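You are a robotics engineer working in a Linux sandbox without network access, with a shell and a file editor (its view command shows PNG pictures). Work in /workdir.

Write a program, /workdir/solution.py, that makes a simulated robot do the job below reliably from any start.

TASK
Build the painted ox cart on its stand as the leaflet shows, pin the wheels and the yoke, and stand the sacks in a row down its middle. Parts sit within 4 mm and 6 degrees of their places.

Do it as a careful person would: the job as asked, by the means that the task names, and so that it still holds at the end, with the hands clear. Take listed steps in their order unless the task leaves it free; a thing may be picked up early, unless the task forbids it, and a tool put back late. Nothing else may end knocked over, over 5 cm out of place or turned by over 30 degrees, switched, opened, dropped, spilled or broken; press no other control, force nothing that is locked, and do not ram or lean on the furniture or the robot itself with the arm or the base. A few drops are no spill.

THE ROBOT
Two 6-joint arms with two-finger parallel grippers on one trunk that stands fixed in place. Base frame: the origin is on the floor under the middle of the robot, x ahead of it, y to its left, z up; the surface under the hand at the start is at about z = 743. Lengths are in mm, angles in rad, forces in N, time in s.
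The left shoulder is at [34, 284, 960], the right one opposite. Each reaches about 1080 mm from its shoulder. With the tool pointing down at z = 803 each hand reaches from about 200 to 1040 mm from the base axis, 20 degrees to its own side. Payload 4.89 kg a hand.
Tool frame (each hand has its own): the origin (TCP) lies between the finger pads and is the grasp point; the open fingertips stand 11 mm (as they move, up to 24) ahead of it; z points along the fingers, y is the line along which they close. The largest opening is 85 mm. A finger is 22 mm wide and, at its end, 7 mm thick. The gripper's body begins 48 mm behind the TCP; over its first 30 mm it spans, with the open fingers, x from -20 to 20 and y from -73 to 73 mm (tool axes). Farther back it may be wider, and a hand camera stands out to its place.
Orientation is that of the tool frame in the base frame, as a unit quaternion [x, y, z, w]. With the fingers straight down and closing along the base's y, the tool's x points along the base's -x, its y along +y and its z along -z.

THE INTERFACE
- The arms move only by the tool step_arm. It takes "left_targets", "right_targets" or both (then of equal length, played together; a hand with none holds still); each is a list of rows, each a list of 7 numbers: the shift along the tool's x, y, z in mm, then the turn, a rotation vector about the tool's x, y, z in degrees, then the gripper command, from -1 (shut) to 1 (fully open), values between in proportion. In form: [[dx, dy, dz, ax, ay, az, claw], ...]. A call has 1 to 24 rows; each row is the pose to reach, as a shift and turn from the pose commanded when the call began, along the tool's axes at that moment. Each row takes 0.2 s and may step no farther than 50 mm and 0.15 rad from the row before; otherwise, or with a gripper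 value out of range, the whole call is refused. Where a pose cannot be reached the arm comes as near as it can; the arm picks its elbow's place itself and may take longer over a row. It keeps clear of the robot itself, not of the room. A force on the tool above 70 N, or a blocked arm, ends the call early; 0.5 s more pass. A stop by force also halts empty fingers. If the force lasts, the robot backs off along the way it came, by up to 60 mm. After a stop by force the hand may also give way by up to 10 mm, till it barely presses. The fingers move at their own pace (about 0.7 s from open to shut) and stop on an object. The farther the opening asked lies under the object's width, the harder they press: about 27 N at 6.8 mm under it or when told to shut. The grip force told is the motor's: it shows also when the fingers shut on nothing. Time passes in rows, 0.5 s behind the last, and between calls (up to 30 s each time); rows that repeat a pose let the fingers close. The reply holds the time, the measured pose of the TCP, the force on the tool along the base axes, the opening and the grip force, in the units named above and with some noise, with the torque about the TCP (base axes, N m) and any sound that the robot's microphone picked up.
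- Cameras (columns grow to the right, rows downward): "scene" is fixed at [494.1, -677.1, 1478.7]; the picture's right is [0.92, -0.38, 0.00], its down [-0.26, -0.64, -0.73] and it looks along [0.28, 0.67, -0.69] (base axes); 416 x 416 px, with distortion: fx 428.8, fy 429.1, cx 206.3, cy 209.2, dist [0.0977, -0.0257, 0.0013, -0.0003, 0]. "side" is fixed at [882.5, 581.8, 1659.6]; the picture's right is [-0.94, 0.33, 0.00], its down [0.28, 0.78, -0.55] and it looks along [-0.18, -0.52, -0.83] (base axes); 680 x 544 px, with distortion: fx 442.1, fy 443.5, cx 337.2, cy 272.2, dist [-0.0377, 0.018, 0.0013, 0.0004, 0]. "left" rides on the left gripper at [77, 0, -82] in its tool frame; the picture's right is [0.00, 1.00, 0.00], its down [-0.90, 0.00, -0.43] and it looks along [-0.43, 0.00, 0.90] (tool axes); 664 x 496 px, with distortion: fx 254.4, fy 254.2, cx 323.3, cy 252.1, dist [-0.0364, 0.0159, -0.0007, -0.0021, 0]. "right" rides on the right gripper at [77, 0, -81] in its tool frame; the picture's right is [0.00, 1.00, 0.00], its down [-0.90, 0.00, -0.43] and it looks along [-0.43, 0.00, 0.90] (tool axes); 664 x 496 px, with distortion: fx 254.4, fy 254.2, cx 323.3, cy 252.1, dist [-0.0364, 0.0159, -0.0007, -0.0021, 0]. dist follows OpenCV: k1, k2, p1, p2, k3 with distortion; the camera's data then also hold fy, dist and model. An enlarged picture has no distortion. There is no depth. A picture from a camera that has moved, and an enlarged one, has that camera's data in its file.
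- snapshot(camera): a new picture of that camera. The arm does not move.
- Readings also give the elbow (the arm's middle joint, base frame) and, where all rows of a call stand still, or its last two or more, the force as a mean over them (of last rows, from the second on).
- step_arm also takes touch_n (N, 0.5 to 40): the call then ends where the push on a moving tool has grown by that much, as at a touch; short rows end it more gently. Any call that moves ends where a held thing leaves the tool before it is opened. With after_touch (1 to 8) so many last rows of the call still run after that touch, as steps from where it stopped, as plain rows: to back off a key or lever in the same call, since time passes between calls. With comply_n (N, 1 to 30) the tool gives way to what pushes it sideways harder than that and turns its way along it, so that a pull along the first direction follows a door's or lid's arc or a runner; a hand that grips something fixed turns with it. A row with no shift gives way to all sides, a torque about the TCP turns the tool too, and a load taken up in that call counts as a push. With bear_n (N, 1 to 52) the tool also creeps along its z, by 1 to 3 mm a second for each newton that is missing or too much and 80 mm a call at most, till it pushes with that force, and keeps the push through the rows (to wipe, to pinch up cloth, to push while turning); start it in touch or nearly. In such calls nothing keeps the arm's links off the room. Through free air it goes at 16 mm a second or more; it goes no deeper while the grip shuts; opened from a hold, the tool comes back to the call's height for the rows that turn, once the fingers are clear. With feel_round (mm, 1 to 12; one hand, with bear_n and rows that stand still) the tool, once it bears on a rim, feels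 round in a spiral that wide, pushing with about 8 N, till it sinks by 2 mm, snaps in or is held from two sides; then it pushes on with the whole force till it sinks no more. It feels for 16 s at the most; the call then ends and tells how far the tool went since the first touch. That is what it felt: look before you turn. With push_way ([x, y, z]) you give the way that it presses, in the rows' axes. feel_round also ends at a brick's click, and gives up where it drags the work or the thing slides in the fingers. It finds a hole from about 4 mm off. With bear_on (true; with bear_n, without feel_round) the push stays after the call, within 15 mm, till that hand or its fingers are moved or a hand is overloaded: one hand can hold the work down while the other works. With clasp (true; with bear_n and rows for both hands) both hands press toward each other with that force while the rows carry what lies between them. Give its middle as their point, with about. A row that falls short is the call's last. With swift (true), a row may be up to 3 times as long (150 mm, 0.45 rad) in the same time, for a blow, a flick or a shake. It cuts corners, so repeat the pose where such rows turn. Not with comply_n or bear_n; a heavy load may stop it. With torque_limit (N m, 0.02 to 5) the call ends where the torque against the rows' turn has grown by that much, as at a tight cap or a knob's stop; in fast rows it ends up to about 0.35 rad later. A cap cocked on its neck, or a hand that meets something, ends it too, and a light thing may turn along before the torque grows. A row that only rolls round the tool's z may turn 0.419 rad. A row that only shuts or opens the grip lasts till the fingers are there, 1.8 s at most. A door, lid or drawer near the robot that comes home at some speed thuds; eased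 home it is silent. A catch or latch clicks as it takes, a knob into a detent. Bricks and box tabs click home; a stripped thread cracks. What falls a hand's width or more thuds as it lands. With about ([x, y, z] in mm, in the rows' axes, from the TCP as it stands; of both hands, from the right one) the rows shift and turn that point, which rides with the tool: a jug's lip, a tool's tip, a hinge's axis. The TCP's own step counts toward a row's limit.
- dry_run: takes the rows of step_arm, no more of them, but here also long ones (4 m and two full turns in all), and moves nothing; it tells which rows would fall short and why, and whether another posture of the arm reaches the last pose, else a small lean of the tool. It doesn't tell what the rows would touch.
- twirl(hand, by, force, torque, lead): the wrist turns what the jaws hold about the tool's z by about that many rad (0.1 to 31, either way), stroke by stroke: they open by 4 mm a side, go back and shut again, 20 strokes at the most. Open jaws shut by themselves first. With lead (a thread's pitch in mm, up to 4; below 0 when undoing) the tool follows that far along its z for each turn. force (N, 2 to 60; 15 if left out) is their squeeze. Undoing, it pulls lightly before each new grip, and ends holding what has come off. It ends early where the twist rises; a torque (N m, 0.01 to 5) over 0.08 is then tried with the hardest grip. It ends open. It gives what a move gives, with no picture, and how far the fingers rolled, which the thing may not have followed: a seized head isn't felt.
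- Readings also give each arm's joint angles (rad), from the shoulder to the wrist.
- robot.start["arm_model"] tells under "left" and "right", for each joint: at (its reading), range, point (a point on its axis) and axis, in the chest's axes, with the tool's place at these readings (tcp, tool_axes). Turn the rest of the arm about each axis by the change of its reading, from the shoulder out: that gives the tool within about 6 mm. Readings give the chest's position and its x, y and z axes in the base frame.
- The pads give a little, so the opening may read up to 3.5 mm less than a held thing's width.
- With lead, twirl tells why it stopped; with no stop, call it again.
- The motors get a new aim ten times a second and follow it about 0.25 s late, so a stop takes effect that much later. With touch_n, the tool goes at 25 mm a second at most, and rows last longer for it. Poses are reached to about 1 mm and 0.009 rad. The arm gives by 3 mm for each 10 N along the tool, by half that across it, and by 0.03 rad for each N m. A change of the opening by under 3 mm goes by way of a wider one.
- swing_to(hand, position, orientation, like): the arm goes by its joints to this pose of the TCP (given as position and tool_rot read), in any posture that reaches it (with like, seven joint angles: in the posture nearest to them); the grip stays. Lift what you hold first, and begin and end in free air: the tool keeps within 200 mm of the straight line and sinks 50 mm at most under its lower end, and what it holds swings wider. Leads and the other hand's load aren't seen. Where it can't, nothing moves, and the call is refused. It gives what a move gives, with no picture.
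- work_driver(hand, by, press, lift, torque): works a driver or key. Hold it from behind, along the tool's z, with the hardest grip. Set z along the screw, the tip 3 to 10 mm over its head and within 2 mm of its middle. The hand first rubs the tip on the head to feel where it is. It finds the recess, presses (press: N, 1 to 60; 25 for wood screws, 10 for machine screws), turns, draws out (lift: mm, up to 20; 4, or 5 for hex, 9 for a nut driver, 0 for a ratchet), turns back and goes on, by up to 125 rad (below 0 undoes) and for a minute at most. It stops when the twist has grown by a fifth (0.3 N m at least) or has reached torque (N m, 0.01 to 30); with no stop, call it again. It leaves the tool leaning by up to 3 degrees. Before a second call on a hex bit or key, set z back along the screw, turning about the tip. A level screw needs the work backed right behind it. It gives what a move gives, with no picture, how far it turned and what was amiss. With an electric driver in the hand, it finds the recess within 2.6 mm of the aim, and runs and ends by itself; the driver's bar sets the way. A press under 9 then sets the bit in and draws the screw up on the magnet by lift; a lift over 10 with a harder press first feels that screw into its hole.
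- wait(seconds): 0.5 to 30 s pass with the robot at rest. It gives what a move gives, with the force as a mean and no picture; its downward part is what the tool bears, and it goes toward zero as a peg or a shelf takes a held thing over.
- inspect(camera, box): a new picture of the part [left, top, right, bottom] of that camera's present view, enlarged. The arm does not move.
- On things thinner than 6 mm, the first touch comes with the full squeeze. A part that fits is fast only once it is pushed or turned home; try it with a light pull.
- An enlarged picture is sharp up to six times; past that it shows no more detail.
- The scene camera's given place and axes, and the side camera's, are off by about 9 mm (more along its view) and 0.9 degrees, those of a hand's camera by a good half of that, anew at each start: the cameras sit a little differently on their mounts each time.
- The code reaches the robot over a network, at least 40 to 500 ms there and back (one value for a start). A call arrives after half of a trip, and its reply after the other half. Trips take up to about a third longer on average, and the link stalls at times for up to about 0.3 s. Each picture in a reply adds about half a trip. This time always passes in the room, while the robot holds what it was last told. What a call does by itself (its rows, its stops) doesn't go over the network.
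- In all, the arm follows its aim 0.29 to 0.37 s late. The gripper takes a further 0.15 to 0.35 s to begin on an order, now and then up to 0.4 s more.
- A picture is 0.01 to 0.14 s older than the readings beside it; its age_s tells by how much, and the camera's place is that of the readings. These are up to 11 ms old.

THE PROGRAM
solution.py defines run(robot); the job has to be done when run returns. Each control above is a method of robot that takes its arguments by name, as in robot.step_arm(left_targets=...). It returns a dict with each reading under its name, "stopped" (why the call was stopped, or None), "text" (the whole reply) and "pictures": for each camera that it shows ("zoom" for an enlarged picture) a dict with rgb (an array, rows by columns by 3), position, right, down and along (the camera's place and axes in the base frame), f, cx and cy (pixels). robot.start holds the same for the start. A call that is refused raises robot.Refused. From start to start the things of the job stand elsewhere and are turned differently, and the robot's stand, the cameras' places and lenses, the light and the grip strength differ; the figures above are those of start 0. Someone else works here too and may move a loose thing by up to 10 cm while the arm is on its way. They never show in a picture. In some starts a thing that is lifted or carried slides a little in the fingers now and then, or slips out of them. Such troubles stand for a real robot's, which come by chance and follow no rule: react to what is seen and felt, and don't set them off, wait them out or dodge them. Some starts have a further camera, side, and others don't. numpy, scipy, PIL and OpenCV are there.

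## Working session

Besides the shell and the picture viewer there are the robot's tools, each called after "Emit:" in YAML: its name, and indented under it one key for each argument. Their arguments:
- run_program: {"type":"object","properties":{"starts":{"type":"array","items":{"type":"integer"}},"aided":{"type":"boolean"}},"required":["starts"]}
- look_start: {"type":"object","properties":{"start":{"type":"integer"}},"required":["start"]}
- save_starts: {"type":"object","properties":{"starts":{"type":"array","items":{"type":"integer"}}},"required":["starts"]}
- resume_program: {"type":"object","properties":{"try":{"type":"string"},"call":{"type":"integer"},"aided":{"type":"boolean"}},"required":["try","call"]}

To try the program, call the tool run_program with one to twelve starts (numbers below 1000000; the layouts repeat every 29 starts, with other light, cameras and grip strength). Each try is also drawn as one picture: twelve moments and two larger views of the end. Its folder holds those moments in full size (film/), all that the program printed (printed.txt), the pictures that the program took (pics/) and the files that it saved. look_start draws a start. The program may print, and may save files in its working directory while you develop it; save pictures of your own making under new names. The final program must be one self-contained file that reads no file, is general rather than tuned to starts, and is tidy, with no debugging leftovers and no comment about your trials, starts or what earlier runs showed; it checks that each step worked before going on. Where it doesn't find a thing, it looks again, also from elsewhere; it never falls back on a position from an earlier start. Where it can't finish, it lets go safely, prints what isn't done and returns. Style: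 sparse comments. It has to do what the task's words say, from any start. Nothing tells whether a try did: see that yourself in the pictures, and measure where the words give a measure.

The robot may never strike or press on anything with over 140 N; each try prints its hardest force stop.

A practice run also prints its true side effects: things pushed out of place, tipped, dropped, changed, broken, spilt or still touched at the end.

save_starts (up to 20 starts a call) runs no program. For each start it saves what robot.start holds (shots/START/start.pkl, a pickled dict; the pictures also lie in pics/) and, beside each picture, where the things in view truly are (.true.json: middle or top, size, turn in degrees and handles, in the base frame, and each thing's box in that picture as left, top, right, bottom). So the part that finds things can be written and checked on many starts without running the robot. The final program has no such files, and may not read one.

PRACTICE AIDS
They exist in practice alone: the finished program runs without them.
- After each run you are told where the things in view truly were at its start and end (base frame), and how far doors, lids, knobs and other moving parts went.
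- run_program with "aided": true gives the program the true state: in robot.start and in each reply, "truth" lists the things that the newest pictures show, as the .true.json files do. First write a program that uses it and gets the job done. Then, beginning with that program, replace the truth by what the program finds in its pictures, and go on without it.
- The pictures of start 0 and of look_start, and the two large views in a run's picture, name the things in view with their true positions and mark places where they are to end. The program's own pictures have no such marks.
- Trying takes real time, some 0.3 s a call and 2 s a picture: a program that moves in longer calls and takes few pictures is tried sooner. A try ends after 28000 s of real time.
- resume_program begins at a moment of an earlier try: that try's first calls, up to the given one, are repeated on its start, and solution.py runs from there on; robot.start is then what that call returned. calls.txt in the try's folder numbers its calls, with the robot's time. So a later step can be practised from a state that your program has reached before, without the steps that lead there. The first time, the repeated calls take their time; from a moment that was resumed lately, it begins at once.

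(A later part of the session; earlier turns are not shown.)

Emit:
run_program:
  starts: [290,291,292,293,294,295,296,297,298,299,300,301]

```text
start 290: the program ran to its end; ended at 1025 s after 472 calls; force stops 0; side effects: none; picture: runs/022_start290/film.png
truly, at the start (base frame, mm): cart stand middle [795.0, 16.0, 803.0], turned -98.0 degrees; painted wheel middle [822.0, 320.0, 816.0], turned -2.0 degrees; brass pin middle [551.0, -50.0, 749.0], turned 172.0 degrees; cart side middle [815.0, 218.0, 791.0], turned -3.0 degrees; cart gate middle [720.0, 267.0, 794.0], turned -93.0 degrees; painted wheel middle [830.0, -349.0, 816.0], turned 158.0 degrees; brass pin middle [702.0, -261.0, 770.0], turned -111.0 degrees; cart side middle [866.0, -253.0, 791.0], turned -21.0 degrees; cart gate middle [758.0, -260.0, 794.0], turned -111.0 degrees; grooved stake middle [671.0, 345.0, 801.0], turned -93.0 degrees; grooved stake middle [664.0, 195.0, 801.0], turned -93.0 degrees; grooved stake middle [737.0, -171.0, 801.0], turned 69.0 degrees; grooved stake middle [682.0, -311.0, 801.0], turned 69.0 degrees; ox yoke middle [864.0, 436.0, 756.0], turned 6.0 degrees; brass pin middle [722.0, 407.0, 749.0], turned 59.0 degrees; little coffee sack middle [594.0, -163.0, 784.0], turned -52.0 degrees
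truly, at the end (base frame, mm): cart stand middle [795.0, 15.0, 803.0], turned -98.0 degrees; painted wheel middle [860.0, 82.0, 827.0], turned -8.0 degrees; brass pin middle [835.0, -88.0, 829.0], turned 170.0 degrees; cart side middle [856.0, 54.0, 893.0], turned -8.0 degrees; cart gate middle [780.0, 18.0, 896.0], turned 81.0 degrees; painted wheel middle [838.0, -67.0, 827.0], turned 171.0 degrees; brass pin middle [671.0, 34.0, 848.0], turned -21.0 degrees; cart side middle [842.0, -40.0, 893.0], turned -8.0 degrees; cart gate middle [918.0, -3.0, 896.0], turned 82.0 degrees; grooved stake middle [787.0, 65.0, 889.0], turned -98.0 degrees; grooved stake middle [925.0, 45.0, 889.0], turned 172.0 degrees; grooved stake middle [773.0, -30.0, 889.0], turned -8.0 degrees; grooved stake middle [912.0, -50.0, 889.0], turned 81.0 degrees; ox yoke middle [671.0, 34.0, 848.0], turned -98.0 degrees; brass pin middle [863.0, 102.0, 829.0], turned -3.0 degrees; little coffee sack middle [891.0, 1.0, 904.0], turned 6.0 degrees
The cart is built, pinned and loaded.

start 291: the program ran to its end; ended at 1113 s after 508 calls; force stops 0; side effects: none; picture: runs/022_start291/film.png
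truly, at the start (base frame, mm): cart stand middle [750.0, 10.0, 803.0], turned -90.0 degrees; painted wheel middle [873.0, 337.0, 816.0], turned -7.0 degrees; brass pin middle [946.0, 121.0, 749.0], turned -175.0 degrees; cart side middle [859.0, 235.0, 791.0], turned -7.0 degrees; cart gate middle [767.0, 293.0, 794.0], turned -97.0 degrees; painted wheel middle [902.0, -304.0, 816.0], turned -169.0 degrees; brass pin middle [747.0, -299.0, 770.0], turned -78.0 degrees; cart side middle [880.0, -204.0, 791.0], turned 12.0 degrees; cart gate middle [793.0, -267.0, 794.0], turned -78.0 degrees; grooved stake middle [725.0, 374.0, 801.0], turned -97.0 degrees; grooved stake middle [706.0, 225.0, 801.0], turned -97.0 degrees; grooved stake middle [727.0, -204.0, 801.0], turned 102.0 degrees; grooved stake middle [757.0, -351.0, 801.0], turned 102.0 degrees; ox yoke middle [568.0, 147.0, 756.0], turned -80.0 degrees; brass pin middle [949.0, 46.0, 749.0], turned 33.0 degrees; little coffee sack middle [658.0, -182.0, 784.0], turned 172.0 degrees
truly, at the end (base frame, mm): cart stand middle [750.0, 10.0, 803.0], turned -90.0 degrees; painted wheel middle [806.0, 85.0, 827.0], turned 0.0 degrees; brass pin middle [806.0, 106.0, 829.0], turned 1.0 degrees; cart side middle [805.0, 57.0, 893.0], turned 0.0 degrees; cart gate middle [876.0, 9.0, 896.0], turned 90.0 degrees; painted wheel middle [805.0, -66.0, 828.0], turned -179.0 degrees; brass pin middle [625.0, 10.0, 848.0], turned 15.0 degrees; cart side middle [805.0, -38.0, 893.0], turned 0.0 degrees; cart gate middle [735.0, 9.0, 896.0], turned 90.0 degrees; grooved stake middle [876.0, 57.0, 889.0], turned 180.0 degrees; grooved stake middle [735.0, 58.0, 889.0], turned -90.0 degrees; grooved stake middle [876.0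, -39.0, 889.0], turned 89.0 degrees; grooved stake middle [735.0, -39.0, 889.0], turned 0.0 degrees; ox yoke middle [625.0, 10.0, 848.0], turned -90.0 degrees; brass pin middle [805.0, -86.0, 829.0], turned -164.0 degrees; little coffee sack middle [763.0, 9.0, 904.0], turned -165.0 degrees
The cart is built, pinned and loaded.

start 292: the program ran to its end; ended at 1369 s after 551 calls; force stops 0; side effects: none; picture: runs/022_start292/film.png
truly, at the start (base frame, mm): cart stand middle [768.0, 1.0, 803.0], turned -88.0 degrees; painted wheel middle [842.0, 349.0, 816.0], turned 19.0 degrees; brass pin middle [576.0, 101.0, 749.0], turned 40.0 degrees; cart side middle [873.0, 251.0, 791.0], turned 18.0 degrees; cart gate middle [766.0, 263.0, 794.0], turned -72.0 degrees; painted wheel middle [857.0, -325.0, 816.0], turned 177.0 degrees; brass pin middle [550.0, -233.0, 749.0], turned 142.0 degrees; cart side middle [860.0, -223.0, 791.0], turned -2.0 degrees; cart gate middle [760.0, -264.0, 794.0], turned -92.0 degrees; grooved stake middle [693.0, 318.0, 801.0], turned -72.0 degrees; grooved stake middle [740.0, 175.0, 801.0], turned -72.0 degrees; grooved stake middle [712.0, -186.0, 801.0], turned 88.0 degrees; grooved stake middle [705.0, -336.0, 801.0], turned 88.0 degrees; ox yoke middle [606.0, 304.0, 756.0], turned -108.0 degrees; brass pin middle [527.0, 21.0, 749.0], turned 27.0 degrees; little coffee sack middle [597.0, -173.0, 784.0], turned -104.0 degrees
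truly, at the end (base frame, mm): cart stand middle [769.0, 0.0, 803.0], turned -89.0 degrees; painted wheel middle [822.0, 77.0, 827.0], turned 2.0 degrees; brass pin middle [644.0, -3.0, 848.0], turned 76.0 degrees; cart side middle [823.0, 49.0, 893.0], turned 1.0 degrees; cart gate middle [894.0, 3.0, 896.0], turned 91.0 degrees; painted wheel middle [826.0, -73.0, 827.0], turned 2.0 degrees; brass pin middle [822.0, 98.0, 829.0], turned -14.0 degrees; cart side middle [825.0, -46.0, 893.0], turned 1.0 degrees; cart gate middle [754.0, 0.0, 896.0], turned -88.0 degrees; grooved stake middle [893.0, 51.0, 889.0], turned -179.0 degrees; grooved stake middle [753.0, 48.0, 889.0], turned -88.0 degrees; grooved stake middle [755.0, -48.0, 889.0], turned 1.0 degrees; grooved stake middle [895.0, -45.0, 889.0], turned 90.0 degrees; ox yoke middle [644.0, -3.0, 848.0], turned -89.0 degrees; brass pin middle [826.0, -94.0, 829.0], turned 167.0 degrees; little coffee sack middle [867.0, 3.0, 904.0], turned -36.0 degrees
Trying again: the grip on the pin is wrong.
The cart is built, pinned and loaded.

start 293: the program ran to its end; ended at 1166 s after 535 calls; force stops 0; side effects: none; picture: runs/022_start293/film.png
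truly, at the start (base frame, mm): cart stand middle [785.0, -46.0, 803.0], turned -92.0 degrees; painted wheel middle [831.0, 277.0, 816.0], turned 0.0 degrees; brass pin middle [821.0, 101.0, 749.0], turned 93.0 degrees; cart side middle [829.0, 175.0, 791.0], turned 0.0 degrees; cart gate middle [731.0, 221.0, 794.0], turned -90.0 degrees; painted wheel middle [858.0, -370.0, 816.0], turned 174.0 degrees; brass pin middle [710.0, -322.0, 770.0], turned -95.0 degrees; cart side middle [865.0, -268.0, 791.0], turned -5.0 degrees; cart gate middle [764.0, -304.0, 794.0], turned -95.0 degrees; grooved stake middle [680.0, 296.0, 801.0], turned -90.0 degrees; grooved stake middle [679.0, 146.0, 801.0], turned -90.0 degrees; grooved stake middle [719.0, -225.0, 801.0], turned 85.0 degrees; grooved stake middle [705.0, -374.0, 801.0], turned 85.0 degrees; ox yoke middle [591.0, 126.0, 756.0], turned 82.0 degrees; brass pin middle [923.0, 179.0, 749.0], turned 177.0 degrees; little coffee sack middle [587.0, -47.0, 784.0], turned 72.0 degrees
truly, at the end (base frame, mm): cart stand middle [785.0, -47.0, 803.0], turned -92.0 degrees; painted wheel middle [843.0, 26.0, 827.0], turned -2.0 degrees; brass pin middle [836.0, -144.0, 829.0], turned -168.0 degrees; cart side middle [842.0, -1.0, 893.0], turned -2.0 degrees; cart gate middle [910.0, -51.0, 896.0], turned -92.0 degrees; painted wheel middle [837.0, -124.0, 827.0], turned 178.0 degrees; brass pin middle [660.0, -42.0, 848.0], turned -17.0 degrees; cart side middle [839.0, -96.0, 893.0], turned -2.0 degrees; cart gate middle [770.0, -47.0, 896.0], turned -92.0 degrees; grooved stake middle [772.0, 2.0, 889.0], turned -92.0 degrees; grooved stake middle [912.0, -3.0, 889.0], turned 178.0 degrees; grooved stake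 middle [768.0, -94.0, 889.0], turned -1.0 degrees; grooved stake middle [908.0, -99.0, 889.0], turned 88.0 degrees; ox yoke middle [660.0, -42.0, 848.0], turned 88.0 degrees; brass pin middle [844.0, 47.0, 829.0], turned 14.0 degrees; little coffee sack middle [882.0, -50.0, 904.0], turned 46.0 degrees
The cart is built, pinned and loaded.

start 294: the program ran to its end; ended at 1012 s after 471 calls; force stops 0; side effects: none; picture: runs/022_start294/film.png
truly, at the start (base frame, mm): cart stand middle [781.0, -33.0, 803.0], turned -88.0 degrees; painted wheel middle [869.0, 290.0, 816.0], turned -7.0 degrees; brass pin middle [608.0, 165.0, 749.0], turned 100.0 degrees; cart side middle [854.0, 188.0, 791.0], turned -8.0 degrees; cart gate middle [763.0, 246.0, 794.0], turned -98.0 degrees; painted wheel middle [911.0, -344.0, 816.0], turned -156.0 degrees; brass pin middle [758.0, -376.0, 770.0], turned -65.0 degrees; cart side middle [866.0, -252.0, 791.0], turned 25.0 degrees; cart gate middle [796.0, -334.0, 794.0], turned -65.0 degrees; grooved stake middle [721.0, 328.0, 801.0], turned -98.0 degrees; grooved stake middle [701.0, 179.0, 801.0], turned -98.0 degrees; grooved stake middle [717.0, -288.0, 801.0], turned 115.0 degrees; grooved stake middle [781.0, -424.0, 801.0], turned 115.0 degrees; ox yoke middle [574.0, -9.0, 756.0], turned -87.0 degrees; brass pin middle [631.0, 247.0, 749.0], turned -25.0 degrees; little coffee sack middle [612.0, -219.0, 784.0], turned 172.0 degrees
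truly, at the end (base frame, mm): cart stand middle [781.0, -33.0, 803.0], turned -88.0 degrees; painted wheel middle [834.0, 43.0, 827.0], turned 2.0 degrees; brass pin middle [834.0, 65.0, 829.0], turned -1.0 degrees; cart side middle [836.0, 16.0, 893.0], turned 2.0 degrees; cart gate middle [766.0, -34.0, 896.0], turned 91.0 degrees; painted wheel middle [839.0, -107.0, 827.0], turned -178.0 degrees; brass pin middle [657.0, -37.0, 848.0], turned -28.0 degrees; cart side middle [838.0, -79.0, 893.0], turned 2.0 degrees; cart gate middle [906.0, -29.0, 896.0], turned 92.0 degrees; grooved stake middle [765.0, 14.0, 889.0], turned -88.0 degrees; grooved stake middle [905.0, 18.0, 889.0], turned -178.0 degrees; grooved stake middle [908.0, -77.0, 889.0], turned 92.0 degrees; grooved stake middle [768.0, -82.0, 889.0], turned 2.0 degrees; ox yoke middle [657.0, -37.0, 848.0], turned -88.0 degrees; brass pin middle [839.0, -128.0, 829.0], turned -179.0 degrees; little coffee sack middle [879.0, -30.0, 904.0], turned 168.0 degrees
The cart is built, pinned and loaded.

start 295: the program ran to its end; ended at 1071 s after 518 calls; force stops 0; side effects: none; picture: runs/022_start295/film.png
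truly, at the start (base frame, mm): cart stand middle [773.0, -23.0, 803.0], turned -89.0 degrees; painted wheel middle [831.0, 260.0, 816.0], turned 1.0 degrees; brass pin middle [752.0, 320.0, 749.0], turned 107.0 degrees; cart side middle [831.0, 157.0, 791.0], turned 1.0 degrees; cart gate middle [732.0, 201.0, 794.0], turned -89.0 degrees; painted wheel middle [824.0, -325.0, 816.0], turned -172.0 degrees; brass pin middle [669.0, -313.0, 770.0], turned -81.0 degrees; cart side middle [807.0, -224.0, 791.0], turned 9.0 degrees; cart gate middle [717.0, -283.0, 794.0], turned -81.0 degrees; grooved stake middle [680.0, 275.0, 801.0], turned -89.0 degrees; grooved stake middle [681.0, 125.0, 801.0], turned -89.0 degrees; grooved stake middle [654.0, -217.0, 801.0], turned 99.0 degrees; grooved stake middle [677.0, -365.0, 801.0], turned 99.0 degrees; ox yoke middle [581.0, 239.0, 756.0], turned -123.0 degrees; brass pin middle [584.0, 86.0, 749.0], turned 86.0 degrees; little coffee sack middle [574.0, 3.0, 784.0], turned -158.0 degrees
truly, at the end (base frame, mm): cart stand middle [748.0, -39.0, 803.0], turned -89.0 degrees; painted wheel middle [802.0, 36.0, 827.0], turned 2.0 degrees; brass pin middle [802.0, 57.0, 829.0], turned -31.0 degrees; cart side middle [802.0, 9.0, 893.0], turned 1.0 degrees; cart gate middle [733.0, -40.0, 896.0], turned -90.0 degrees; painted wheel middle [804.0, -114.0, 827.0], turned -179.0 degrees; brass pin middle [623.0, -41.0, 848.0], turned -60.0 degrees; cart side middle [803.0, -86.0, 893.0], turned 1.0 degrees; cart gate middle [872.0, -37.0, 896.0], turned 91.0 degrees; grooved stake middle [732.0, 8.0, 889.0], turned -89.0 degrees; grooved stake middle [733.0, -88.0, 889.0], turned 1.0 degrees; grooved stake middle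 [872.0, 10.0, 889.0], turned -179.0 degrees; grooved stake middle [873.0, -85.0, 889.0], turned 91.0 degrees; ox yoke middle [623.0, -42.0, 848.0], turned -89.0 degrees; brass pin middle [804.0, -135.0, 829.0], turned 166.0 degrees; little coffee sack middle [845.0, -38.0, 904.0], turned -162.0 degrees
Trying again: the stand is not where it was.
The cart is built, pinned and loaded.

start 296: the program ran to its end; ended at 1315 s after 525 calls; force stops 0; side effects: none; picture: runs/022_start296/film.png
truly, at the start (base frame, mm): cart stand middle [750.0, 110.0, 803.0], turned -90.0 degrees; painted wheel middle [832.0, 412.0, 816.0], turned 1.0 degrees; brass pin middle [699.0, 492.0, 749.0], turned 123.0 degrees; cart side middle [830.0, 310.0, 791.0], turned 0.0 degrees; cart gate middle [732.0, 355.0, 794.0], turned -90.0 degrees; painted wheel middle [875.0, -212.0, 816.0], turned 179.0 degrees; brass pin middle [724.0, -174.0, 770.0], turned -91.0 degrees; cart side middle [875.0, -109.0, 791.0], turned -1.0 degrees; cart gate middle [777.0, -153.0, 794.0], turned -91.0 degrees; grooved stake middle [680.0, 430.0, 801.0], turned -90.0 degrees; grooved stake middle [680.0, 280.0, 801.0], turned -90.0 degrees; grooved stake middle [726.0, -77.0, 801.0], turned 89.0 degrees; grooved stake middle [723.0, -227.0, 801.0], turned 89.0 degrees; ox yoke middle [594.0, 403.0, 756.0], turned -106.0 degrees; brass pin middle [718.0, 242.0, 749.0], turned 75.0 degrees; little coffee sack middle [544.0, 159.0, 784.0], turned 111.0 degrees
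truly, at the end (base frame, mm): cart stand middle [750.0, 110.0, 803.0], turned -90.0 degrees; painted wheel middle [805.0, 185.0, 827.0], turned 0.0 degrees; brass pin middle [805.0, 206.0, 829.0], turned -2.0 degrees; cart side middle [805.0, 158.0, 893.0], turned 0.0 degrees; cart gate middle [736.0, 110.0, 896.0], turned 90.0 degrees; painted wheel middle [805.0, 35.0, 827.0], turned 180.0 degrees; brass pin middle [625.0, 110.0, 848.0], turned -29.0 degrees; cart side middle [806.0, 62.0, 893.0], turned 0.0 degrees; cart gate middle [875.0, 110.0, 896.0], turned -89.0 degrees; grooved stake middle [875.0, 158.0, 889.0], turned -180.0 degrees; grooved stake middle [735.0, 158.0, 889.0], turned -90.0 degrees; grooved stake middle [875.0, 62.0, 889.0], turned 91.0 degrees; grooved stake middle [735.0, 62.0, 889.0], turned 0.0 degrees; ox yoke middle [625.0, 110.0, 848.0], turned 89.0 degrees; brass pin middle [805.0, 14.0, 829.0], turned -165.0 degrees; little coffee sack middle [762.0, 110.0, 904.0], turned 122.0 degrees
Trying again: the grip on the pin is wrong.
The cart is built, pinned and loaded.

start 297: the program ran to its end; ended at 1125 s after 536 calls; force stops 0; side effects: none; picture: runs/022_start297/film.png
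truly, at the start (base frame, mm): cart stand middle [796.0, 52.0, 803.0], turned -87.0 degrees; painted wheel middle [835.0, 383.0, 816.0], turned -3.0 degrees; brass pin middle [606.0, 3.0, 749.0], turned -87.0 degrees; cart side middle [827.0, 281.0, 791.0], turned -4.0 degrees; cart gate middle [732.0, 332.0, 794.0], turned -94.0 degrees; painted wheel middle [894.0, -253.0, 816.0], turned -172.0 degrees; brass pin middle [739.0, -240.0, 770.0], turned -82.0 degrees; cart side middle [878.0, -152.0, 791.0], turned 8.0 degrees; cart gate middle [788.0, -210.0, 794.0], turned -82.0 degrees; grooved stake middle [684.0, 410.0, 801.0], turned -94.0 degrees; grooved stake middle [675.0, 260.0, 801.0], turned -94.0 degrees; grooved stake middle [725.0, -144.0, 801.0], turned 98.0 degrees; grooved stake middle [747.0, -292.0, 801.0], turned 98.0 degrees; ox yoke middle [588.0, 423.0, 756.0], turned 105.0 degrees; brass pin middle [872.0, 196.0, 749.0], turned 75.0 degrees; little coffee sack middle [596.0, -117.0, 784.0], turned 17.0 degrees
truly, at the end (base frame, mm): cart stand middle [796.0, 52.0, 803.0], turned -87.0 degrees; painted wheel middle [846.0, 130.0, 827.0], turned -178.0 degrees; brass pin middle [856.0, -40.0, 829.0], turned -172.0 degrees; cart side middle [847.0, 102.0, 893.0], turned 3.0 degrees; cart gate middle [920.0, 59.0, 896.0], turned 94.0 degrees; painted wheel middle [855.0, -20.0, 827.0], turned -176.0 degrees; brass pin middle [671.0, 44.0, 848.0], turned 32.0 degrees; cart side middle [853.0, 8.0, 893.0], turned 4.0 degrees; cart gate middle [781.0, 51.0, 896.0], turned 94.0 degrees; grooved stake middle [917.0, 107.0, 889.0], turned -176.0 degrees; grooved stake middle [778.0, 99.0, 889.0], turned -87.0 degrees; grooved stake middle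 [923.0, 12.0, 889.0], turned 93.0 degrees; grooved stake middle [784.0, 3.0, 889.0], turned 3.0 degrees; ox yoke middle [671.0, 45.0, 848.0], turned 93.0 degrees; brass pin middle [845.0, 150.0, 829.0], turned 19.0 degrees; little coffee sack middle [851.0, 55.0, 904.0], turned 51.0 degrees
The cart is built, pinned and loaded.

start 298: the program ran to its end; ended at 1064 s after 509 calls; force stops 0; side effects: none; picture: runs/022_start298/film.png
truly, at the start (base frame, mm): cart stand middle [799.0, 13.0, 803.0], turned -91.0 degrees; painted wheel middle [866.0, 331.0, 816.0], turned 3.0 degrees; brass pin middle [551.0, 226.0, 749.0], turned -79.0 degrees; cart side middle [869.0, 229.0, 791.0], turned 2.0 degrees; cart gate middle [769.0, 269.0, 794.0], turned -88.0 degrees; painted wheel middle [870.0, -290.0, 816.0], turned 174.0 degrees; brass pin middle [722.0, -240.0, 770.0], turned -95.0 degrees; cart side middle [878.0, -187.0, 791.0], turned -5.0 degrees; cart gate middle [776.0, -223.0, 794.0], turned -95.0 degrees; grooved stake middle [714.0, 342.0, 801.0], turned -88.0 degrees; grooved stake middle [720.0, 192.0, 801.0], turned -88.0 degrees; grooved stake middle [731.0, -144.0, 801.0], turned 85.0 degrees; grooved stake middle [717.0, -293.0, 801.0], turned 85.0 degrees; ox yoke middle [619.0, 233.0, 756.0], turned -91.0 degrees; brass pin middle [566.0, 153.0, 749.0], turned 80.0 degrees; little coffee sack middle [582.0, 57.0, 784.0], turned 117.0 degrees
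truly, at the end (base frame, mm): cart stand middle [758.0, 16.0, 803.0], turned -91.0 degrees; painted wheel middle [814.0, 90.0, 827.0], turned 0.0 degrees; brass pin middle [812.0, -81.0, 829.0], turned -171.0 degrees; cart side middle [814.0, 63.0, 893.0], turned 0.0 degrees; cart gate middle [883.0, 15.0, 896.0], turned 89.0 degrees; painted wheel middle [812.0, -60.0, 827.0], turned 179.0 degrees; brass pin middle [633.0, 17.0, 848.0], turned -14.0 degrees; cart side middle [812.0, -32.0, 893.0], turned -1.0 degrees; cart gate middle [743.0, 16.0, 896.0], turned -91.0 degrees; grooved stake middle [884.0, 62.0, 889.0], turned 179.0 degrees; grooved stake middle [744.0, 64.0, 889.0], turned -91.0 degrees; grooved stake middle [743.0, -32.0, 889.0], turned -1.0 degrees; grooved stake middle [883.0, -34.0, 889.0], turned 89.0 degrees; ox yoke middle [633.0, 17.0, 848.0], turned -91.0 degrees; brass pin middle [814.0, 111.0, 829.0], turned -17.0 degrees; little coffee sack middle [856.0, 15.0, 904.0], turned 124.0 degrees
The cart is built, pinned and loaded.

start 299: the program ran to its end; ended at 1295 s after 539 calls; force stops 0; side effects: none; picture: runs/022_start299/film.png
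truly, at the start (base frame, mm): cart stand middle [744.0, 3.0, 803.0], turned -91.0 degrees; painted wheel middle [818.0, 290.0, 816.0], turned 1.0 degrees; brass pin middle [840.0, 395.0, 749.0], turned -15.0 degrees; cart side middle [818.0, 188.0, 791.0], turned 1.0 degrees; cart gate middle [719.0, 231.0, 794.0], turned -89.0 degrees; painted wheel middle [837.0, -317.0, 816.0], turned 170.0 degrees; brass pin middle [694.0, -256.0, 770.0], turned -100.0 degrees; cart side middle [853.0, -216.0, 791.0], turned -10.0 degrees; cart gate middle [749.0, -243.0, 794.0], turned -100.0 degrees; grooved stake middle [666.0, 306.0, 801.0], turned -89.0 degrees; grooved stake middle [668.0, 156.0, 801.0], turned -89.0 degrees; grooved stake middle [710.0, -160.0, 801.0], turned 80.0 degrees; grooved stake middle [684.0, -308.0, 801.0], turned 80.0 degrees; ox yoke middle [572.0, 262.0, 756.0], turned -95.0 degrees; brass pin middle [924.0, 241.0, 749.0], turned -172.0 degrees; little coffee sack middle [542.0, 143.0, 784.0], turned -91.0 degrees
truly, at the end (base frame, mm): cart stand middle [744.0, 3.0, 803.0], turned -91.0 degrees; painted wheel middle [800.0, 77.0, 827.0], turned -1.0 degrees; brass pin middle [797.0, -94.0, 829.0], turned 99.0 degrees; cart side middle [799.0, 50.0, 893.0], turned -1.0 degrees; cart gate middle [728.0, 3.0, 896.0], turned -91.0 degrees; painted wheel middle [798.0, -73.0, 827.0], turned 179.0 degrees; brass pin middle [619.0, 5.0, 848.0], turned -45.0 degrees; cart side middle [798.0, -46.0, 893.0], turned 0.0 degrees; cart gate middle [869.0, 1.0, 896.0], turned 89.0 degrees; grooved stake middle [730.0, 51.0, 889.0], turned -92.0 degrees; grooved stake middle [728.0, -45.0, 889.0], turned -1.0 degrees; grooved stake middle [870.0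, 49.0, 889.0], turned 179.0 degrees; grooved stake middle [868.0, -47.0, 889.0], turned 89.0 degrees; ox yoke middle [619.0, 5.0, 848.0], turned -91.0 degrees; brass pin middle [801.0, 98.0, 829.0], turned 15.0 degrees; little coffee sack middle [756.0, 3.0, 904.0], turned -82.0 degrees
Trying again: right arm: stopped in row 1 (right hand): the held thing left the tool; the commanded pose is now the measured one.
The cart is built, pinned and loaded.

start 300: the program ran to its end; ended at 1006 s after 512 calls; force stops 0; side effects: none; picture: runs/022_start300/film.png
truly, at the start (base frame, mm): cart stand middle [745.0, 90.0, 803.0], turned -88.0 degrees; painted wheel middle [835.0, 386.0, 816.0], turned 0.0 degrees; brass pin middle [804.0, 463.0, 749.0], turned 142.0 degrees; cart side middle [833.0, 284.0, 791.0], turned 0.0 degrees; cart gate middle [735.0, 329.0, 794.0], turned -90.0 degrees; painted wheel middle [821.0, -247.0, 816.0], turned 169.0 degrees; brass pin middle [678.0, -185.0, 770.0], turned -100.0 degrees; cart side middle [838.0, -146.0, 791.0], turned -10.0 degrees; cart gate middle [734.0, -173.0, 794.0], turned -100.0 degrees; grooved stake middle [684.0, 405.0, 801.0], turned -90.0 degrees; grooved stake middle [683.0, 255.0, 801.0], turned -90.0 degrees; grooved stake middle [696.0, -89.0, 801.0], turned 80.0 degrees; grooved stake middle [669.0, -237.0, 801.0], turned 80.0 degrees; ox yoke middle [681.0, 561.0, 756.0], turned -165.0 degrees; brass pin middle [582.0, 277.0, 749.0], turned 180.0 degrees; little coffee sack middle [546.0, 55.0, 784.0], turned 49.0 degrees
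truly, at the end (base frame, mm): cart stand middle [745.0, 90.0, 803.0], turned -88.0 degrees; painted wheel middle [797.0, 167.0, 827.0], turned 2.0 degrees; brass pin middle [797.0, 188.0, 829.0], turned -15.0 degrees; cart side middle [798.0, 140.0, 893.0], turned 1.0 degrees; cart gate middle [730.0, 89.0, 896.0], turned 92.0 degrees; painted wheel middle [803.0, 17.0, 827.0], turned -178.0 degrees; brass pin middle [620.0, 86.0, 848.0], turned -13.0 degrees; cart side middle [802.0, 44.0, 893.0], turned 3.0 degrees; cart gate middle [869.0, 95.0, 896.0], turned -88.0 degrees; grooved stake middle [868.0, 143.0, 889.0], turned -177.0 degrees; grooved stake middle [728.0, 138.0, 889.0], turned -88.0 degrees; grooved stake middle [731.0, 42.0, 889.0], turned 2.0 degrees; grooved stake middle [872.0, 47.0, 889.0], turned 92.0 degrees; ox yoke middle [620.0, 86.0, 848.0], turned 92.0 degrees; brass pin middle [803.0, -3.0, 829.0], turned 126.0 degrees; little coffee sack middle [842.0, 93.0, 904.0], turned 63.0 degrees
Trying again: the yoke met something on its way.
The cart is built, pinned and loaded.

start 301: the program ran to its end; ended at 1307 s after 568 calls; force stops 0; side effects: none; picture: runs/022_start301/film.png
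truly, at the start (base frame, mm): cart stand middle [808.0, 42.0, 803.0], turned -87.0 degrees; painted wheel middle [853.0, 404.0, 816.0], turned -6.0 degrees; brass pin middle [598.0, 429.0, 749.0], turned 127.0 degrees; cart side middle [840.0, 302.0, 791.0], turned -6.0 degrees; cart gate middle [748.0, 358.0, 794.0], turned -96.0 degrees; painted wheel middle [831.0, -291.0, 816.0], turned 165.0 degrees; brass pin middle [693.0, -218.0, 770.0], turned -105.0 degrees; cart side middle [855.0, -191.0, 791.0], turned -15.0 degrees; cart gate middle [749.0, -210.0, 794.0], turned -105.0 degrees; grooved stake middle [705.0, 438.0, 801.0], turned -96.0 degrees; grooved stake middle [688.0, 289.0, 801.0], turned -96.0 degrees; grooved stake middle [718.0, -124.0, 801.0], turned 75.0 degrees; grooved stake middle [680.0, -269.0, 801.0], turned 75.0 degrees; ox yoke middle [614.0, 267.0, 756.0], turned -104.0 degrees; brass pin middle [891.0, 186.0, 749.0], turned -79.0 degrees; little coffee sack middle [600.0, -35.0, 784.0], turned 97.0 degrees
truly, at the end (base frame, mm): cart stand middle [808.0, 42.0, 803.0], turned -88.0 degrees; painted wheel middle [860.0, 120.0, 827.0], turned 2.0 degrees; brass pin middle [859.0, 140.0, 829.0], turned -16.0 degrees; cart side middle [861.0, 93.0, 893.0], turned 2.0 degrees; cart gate middle [932.0, 47.0, 896.0], turned 92.0 degrees; painted wheel middle [866.0, -30.0, 827.0], turned -178.0 degrees; brass pin middle [683.0, 37.0, 848.0], turned -72.0 degrees; cart side middle [865.0, -3.0, 893.0], turned 2.0 degrees; cart gate middle [792.0, 42.0, 896.0], turned 92.0 degrees; grooved stake middle [791.0, 90.0, 889.0], turned -87.0 degrees; grooved stake middle [931.0, 96.0, 889.0], turned -177.0 degrees; grooved stake middle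 [795.0, -6.0, 889.0], turned 3.0 degrees; grooved stake middle [935.0, 0.0, 889.0], turned 92.0 degrees; ox yoke middle [682.0, 37.0, 848.0], turned -88.0 degrees; brass pin middle [867.0, -51.0, 829.0], turned 167.0 degrees; little coffee sack middle [863.0, 45.0, 904.0], turned 131.0 degrees
Trying again: the gate cannot be put there as it is held.
Trying again: left arm: stopped in row 1 (left hand): the held thing left the tool; the commanded pose is now the measured one.
The cart is built, pinned and loaded.
```

```bash
cd /workdir && cat last.py && ./py last.py 022
```

```text
"""last.py RUN: the steepest of the last four pictures of each try"""
import sys,glob,json,cv2,numpy as np
I=[]
for d in sorted(glob.glob(f'runs/{sys.argv[1]}_start*')):
    fs=sorted(glob.glob(d+'/pics/*.png'),key=lambda f:int(f.split('/')[-1].split('_')[0]))[-4:]
    def steep(f):
        j=json.load(open(f[:-4]+'.json'));return j['along'][2]
    f=min(fs,key=steep);im=cv2.resize(cv2.imread(f),(440,330));cv2.putText(im,d.split('start')[1],(8,24),0,.8,(0,255,255),2);I.append(im)
I+=[np.zeros_like(I[0])]*(-len(I)%4)
cv2.imwrite('/tmp/a.png',np.vstack([np.hstack(I[k:k+4]) for k in range(0,len(I),4)]))
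```

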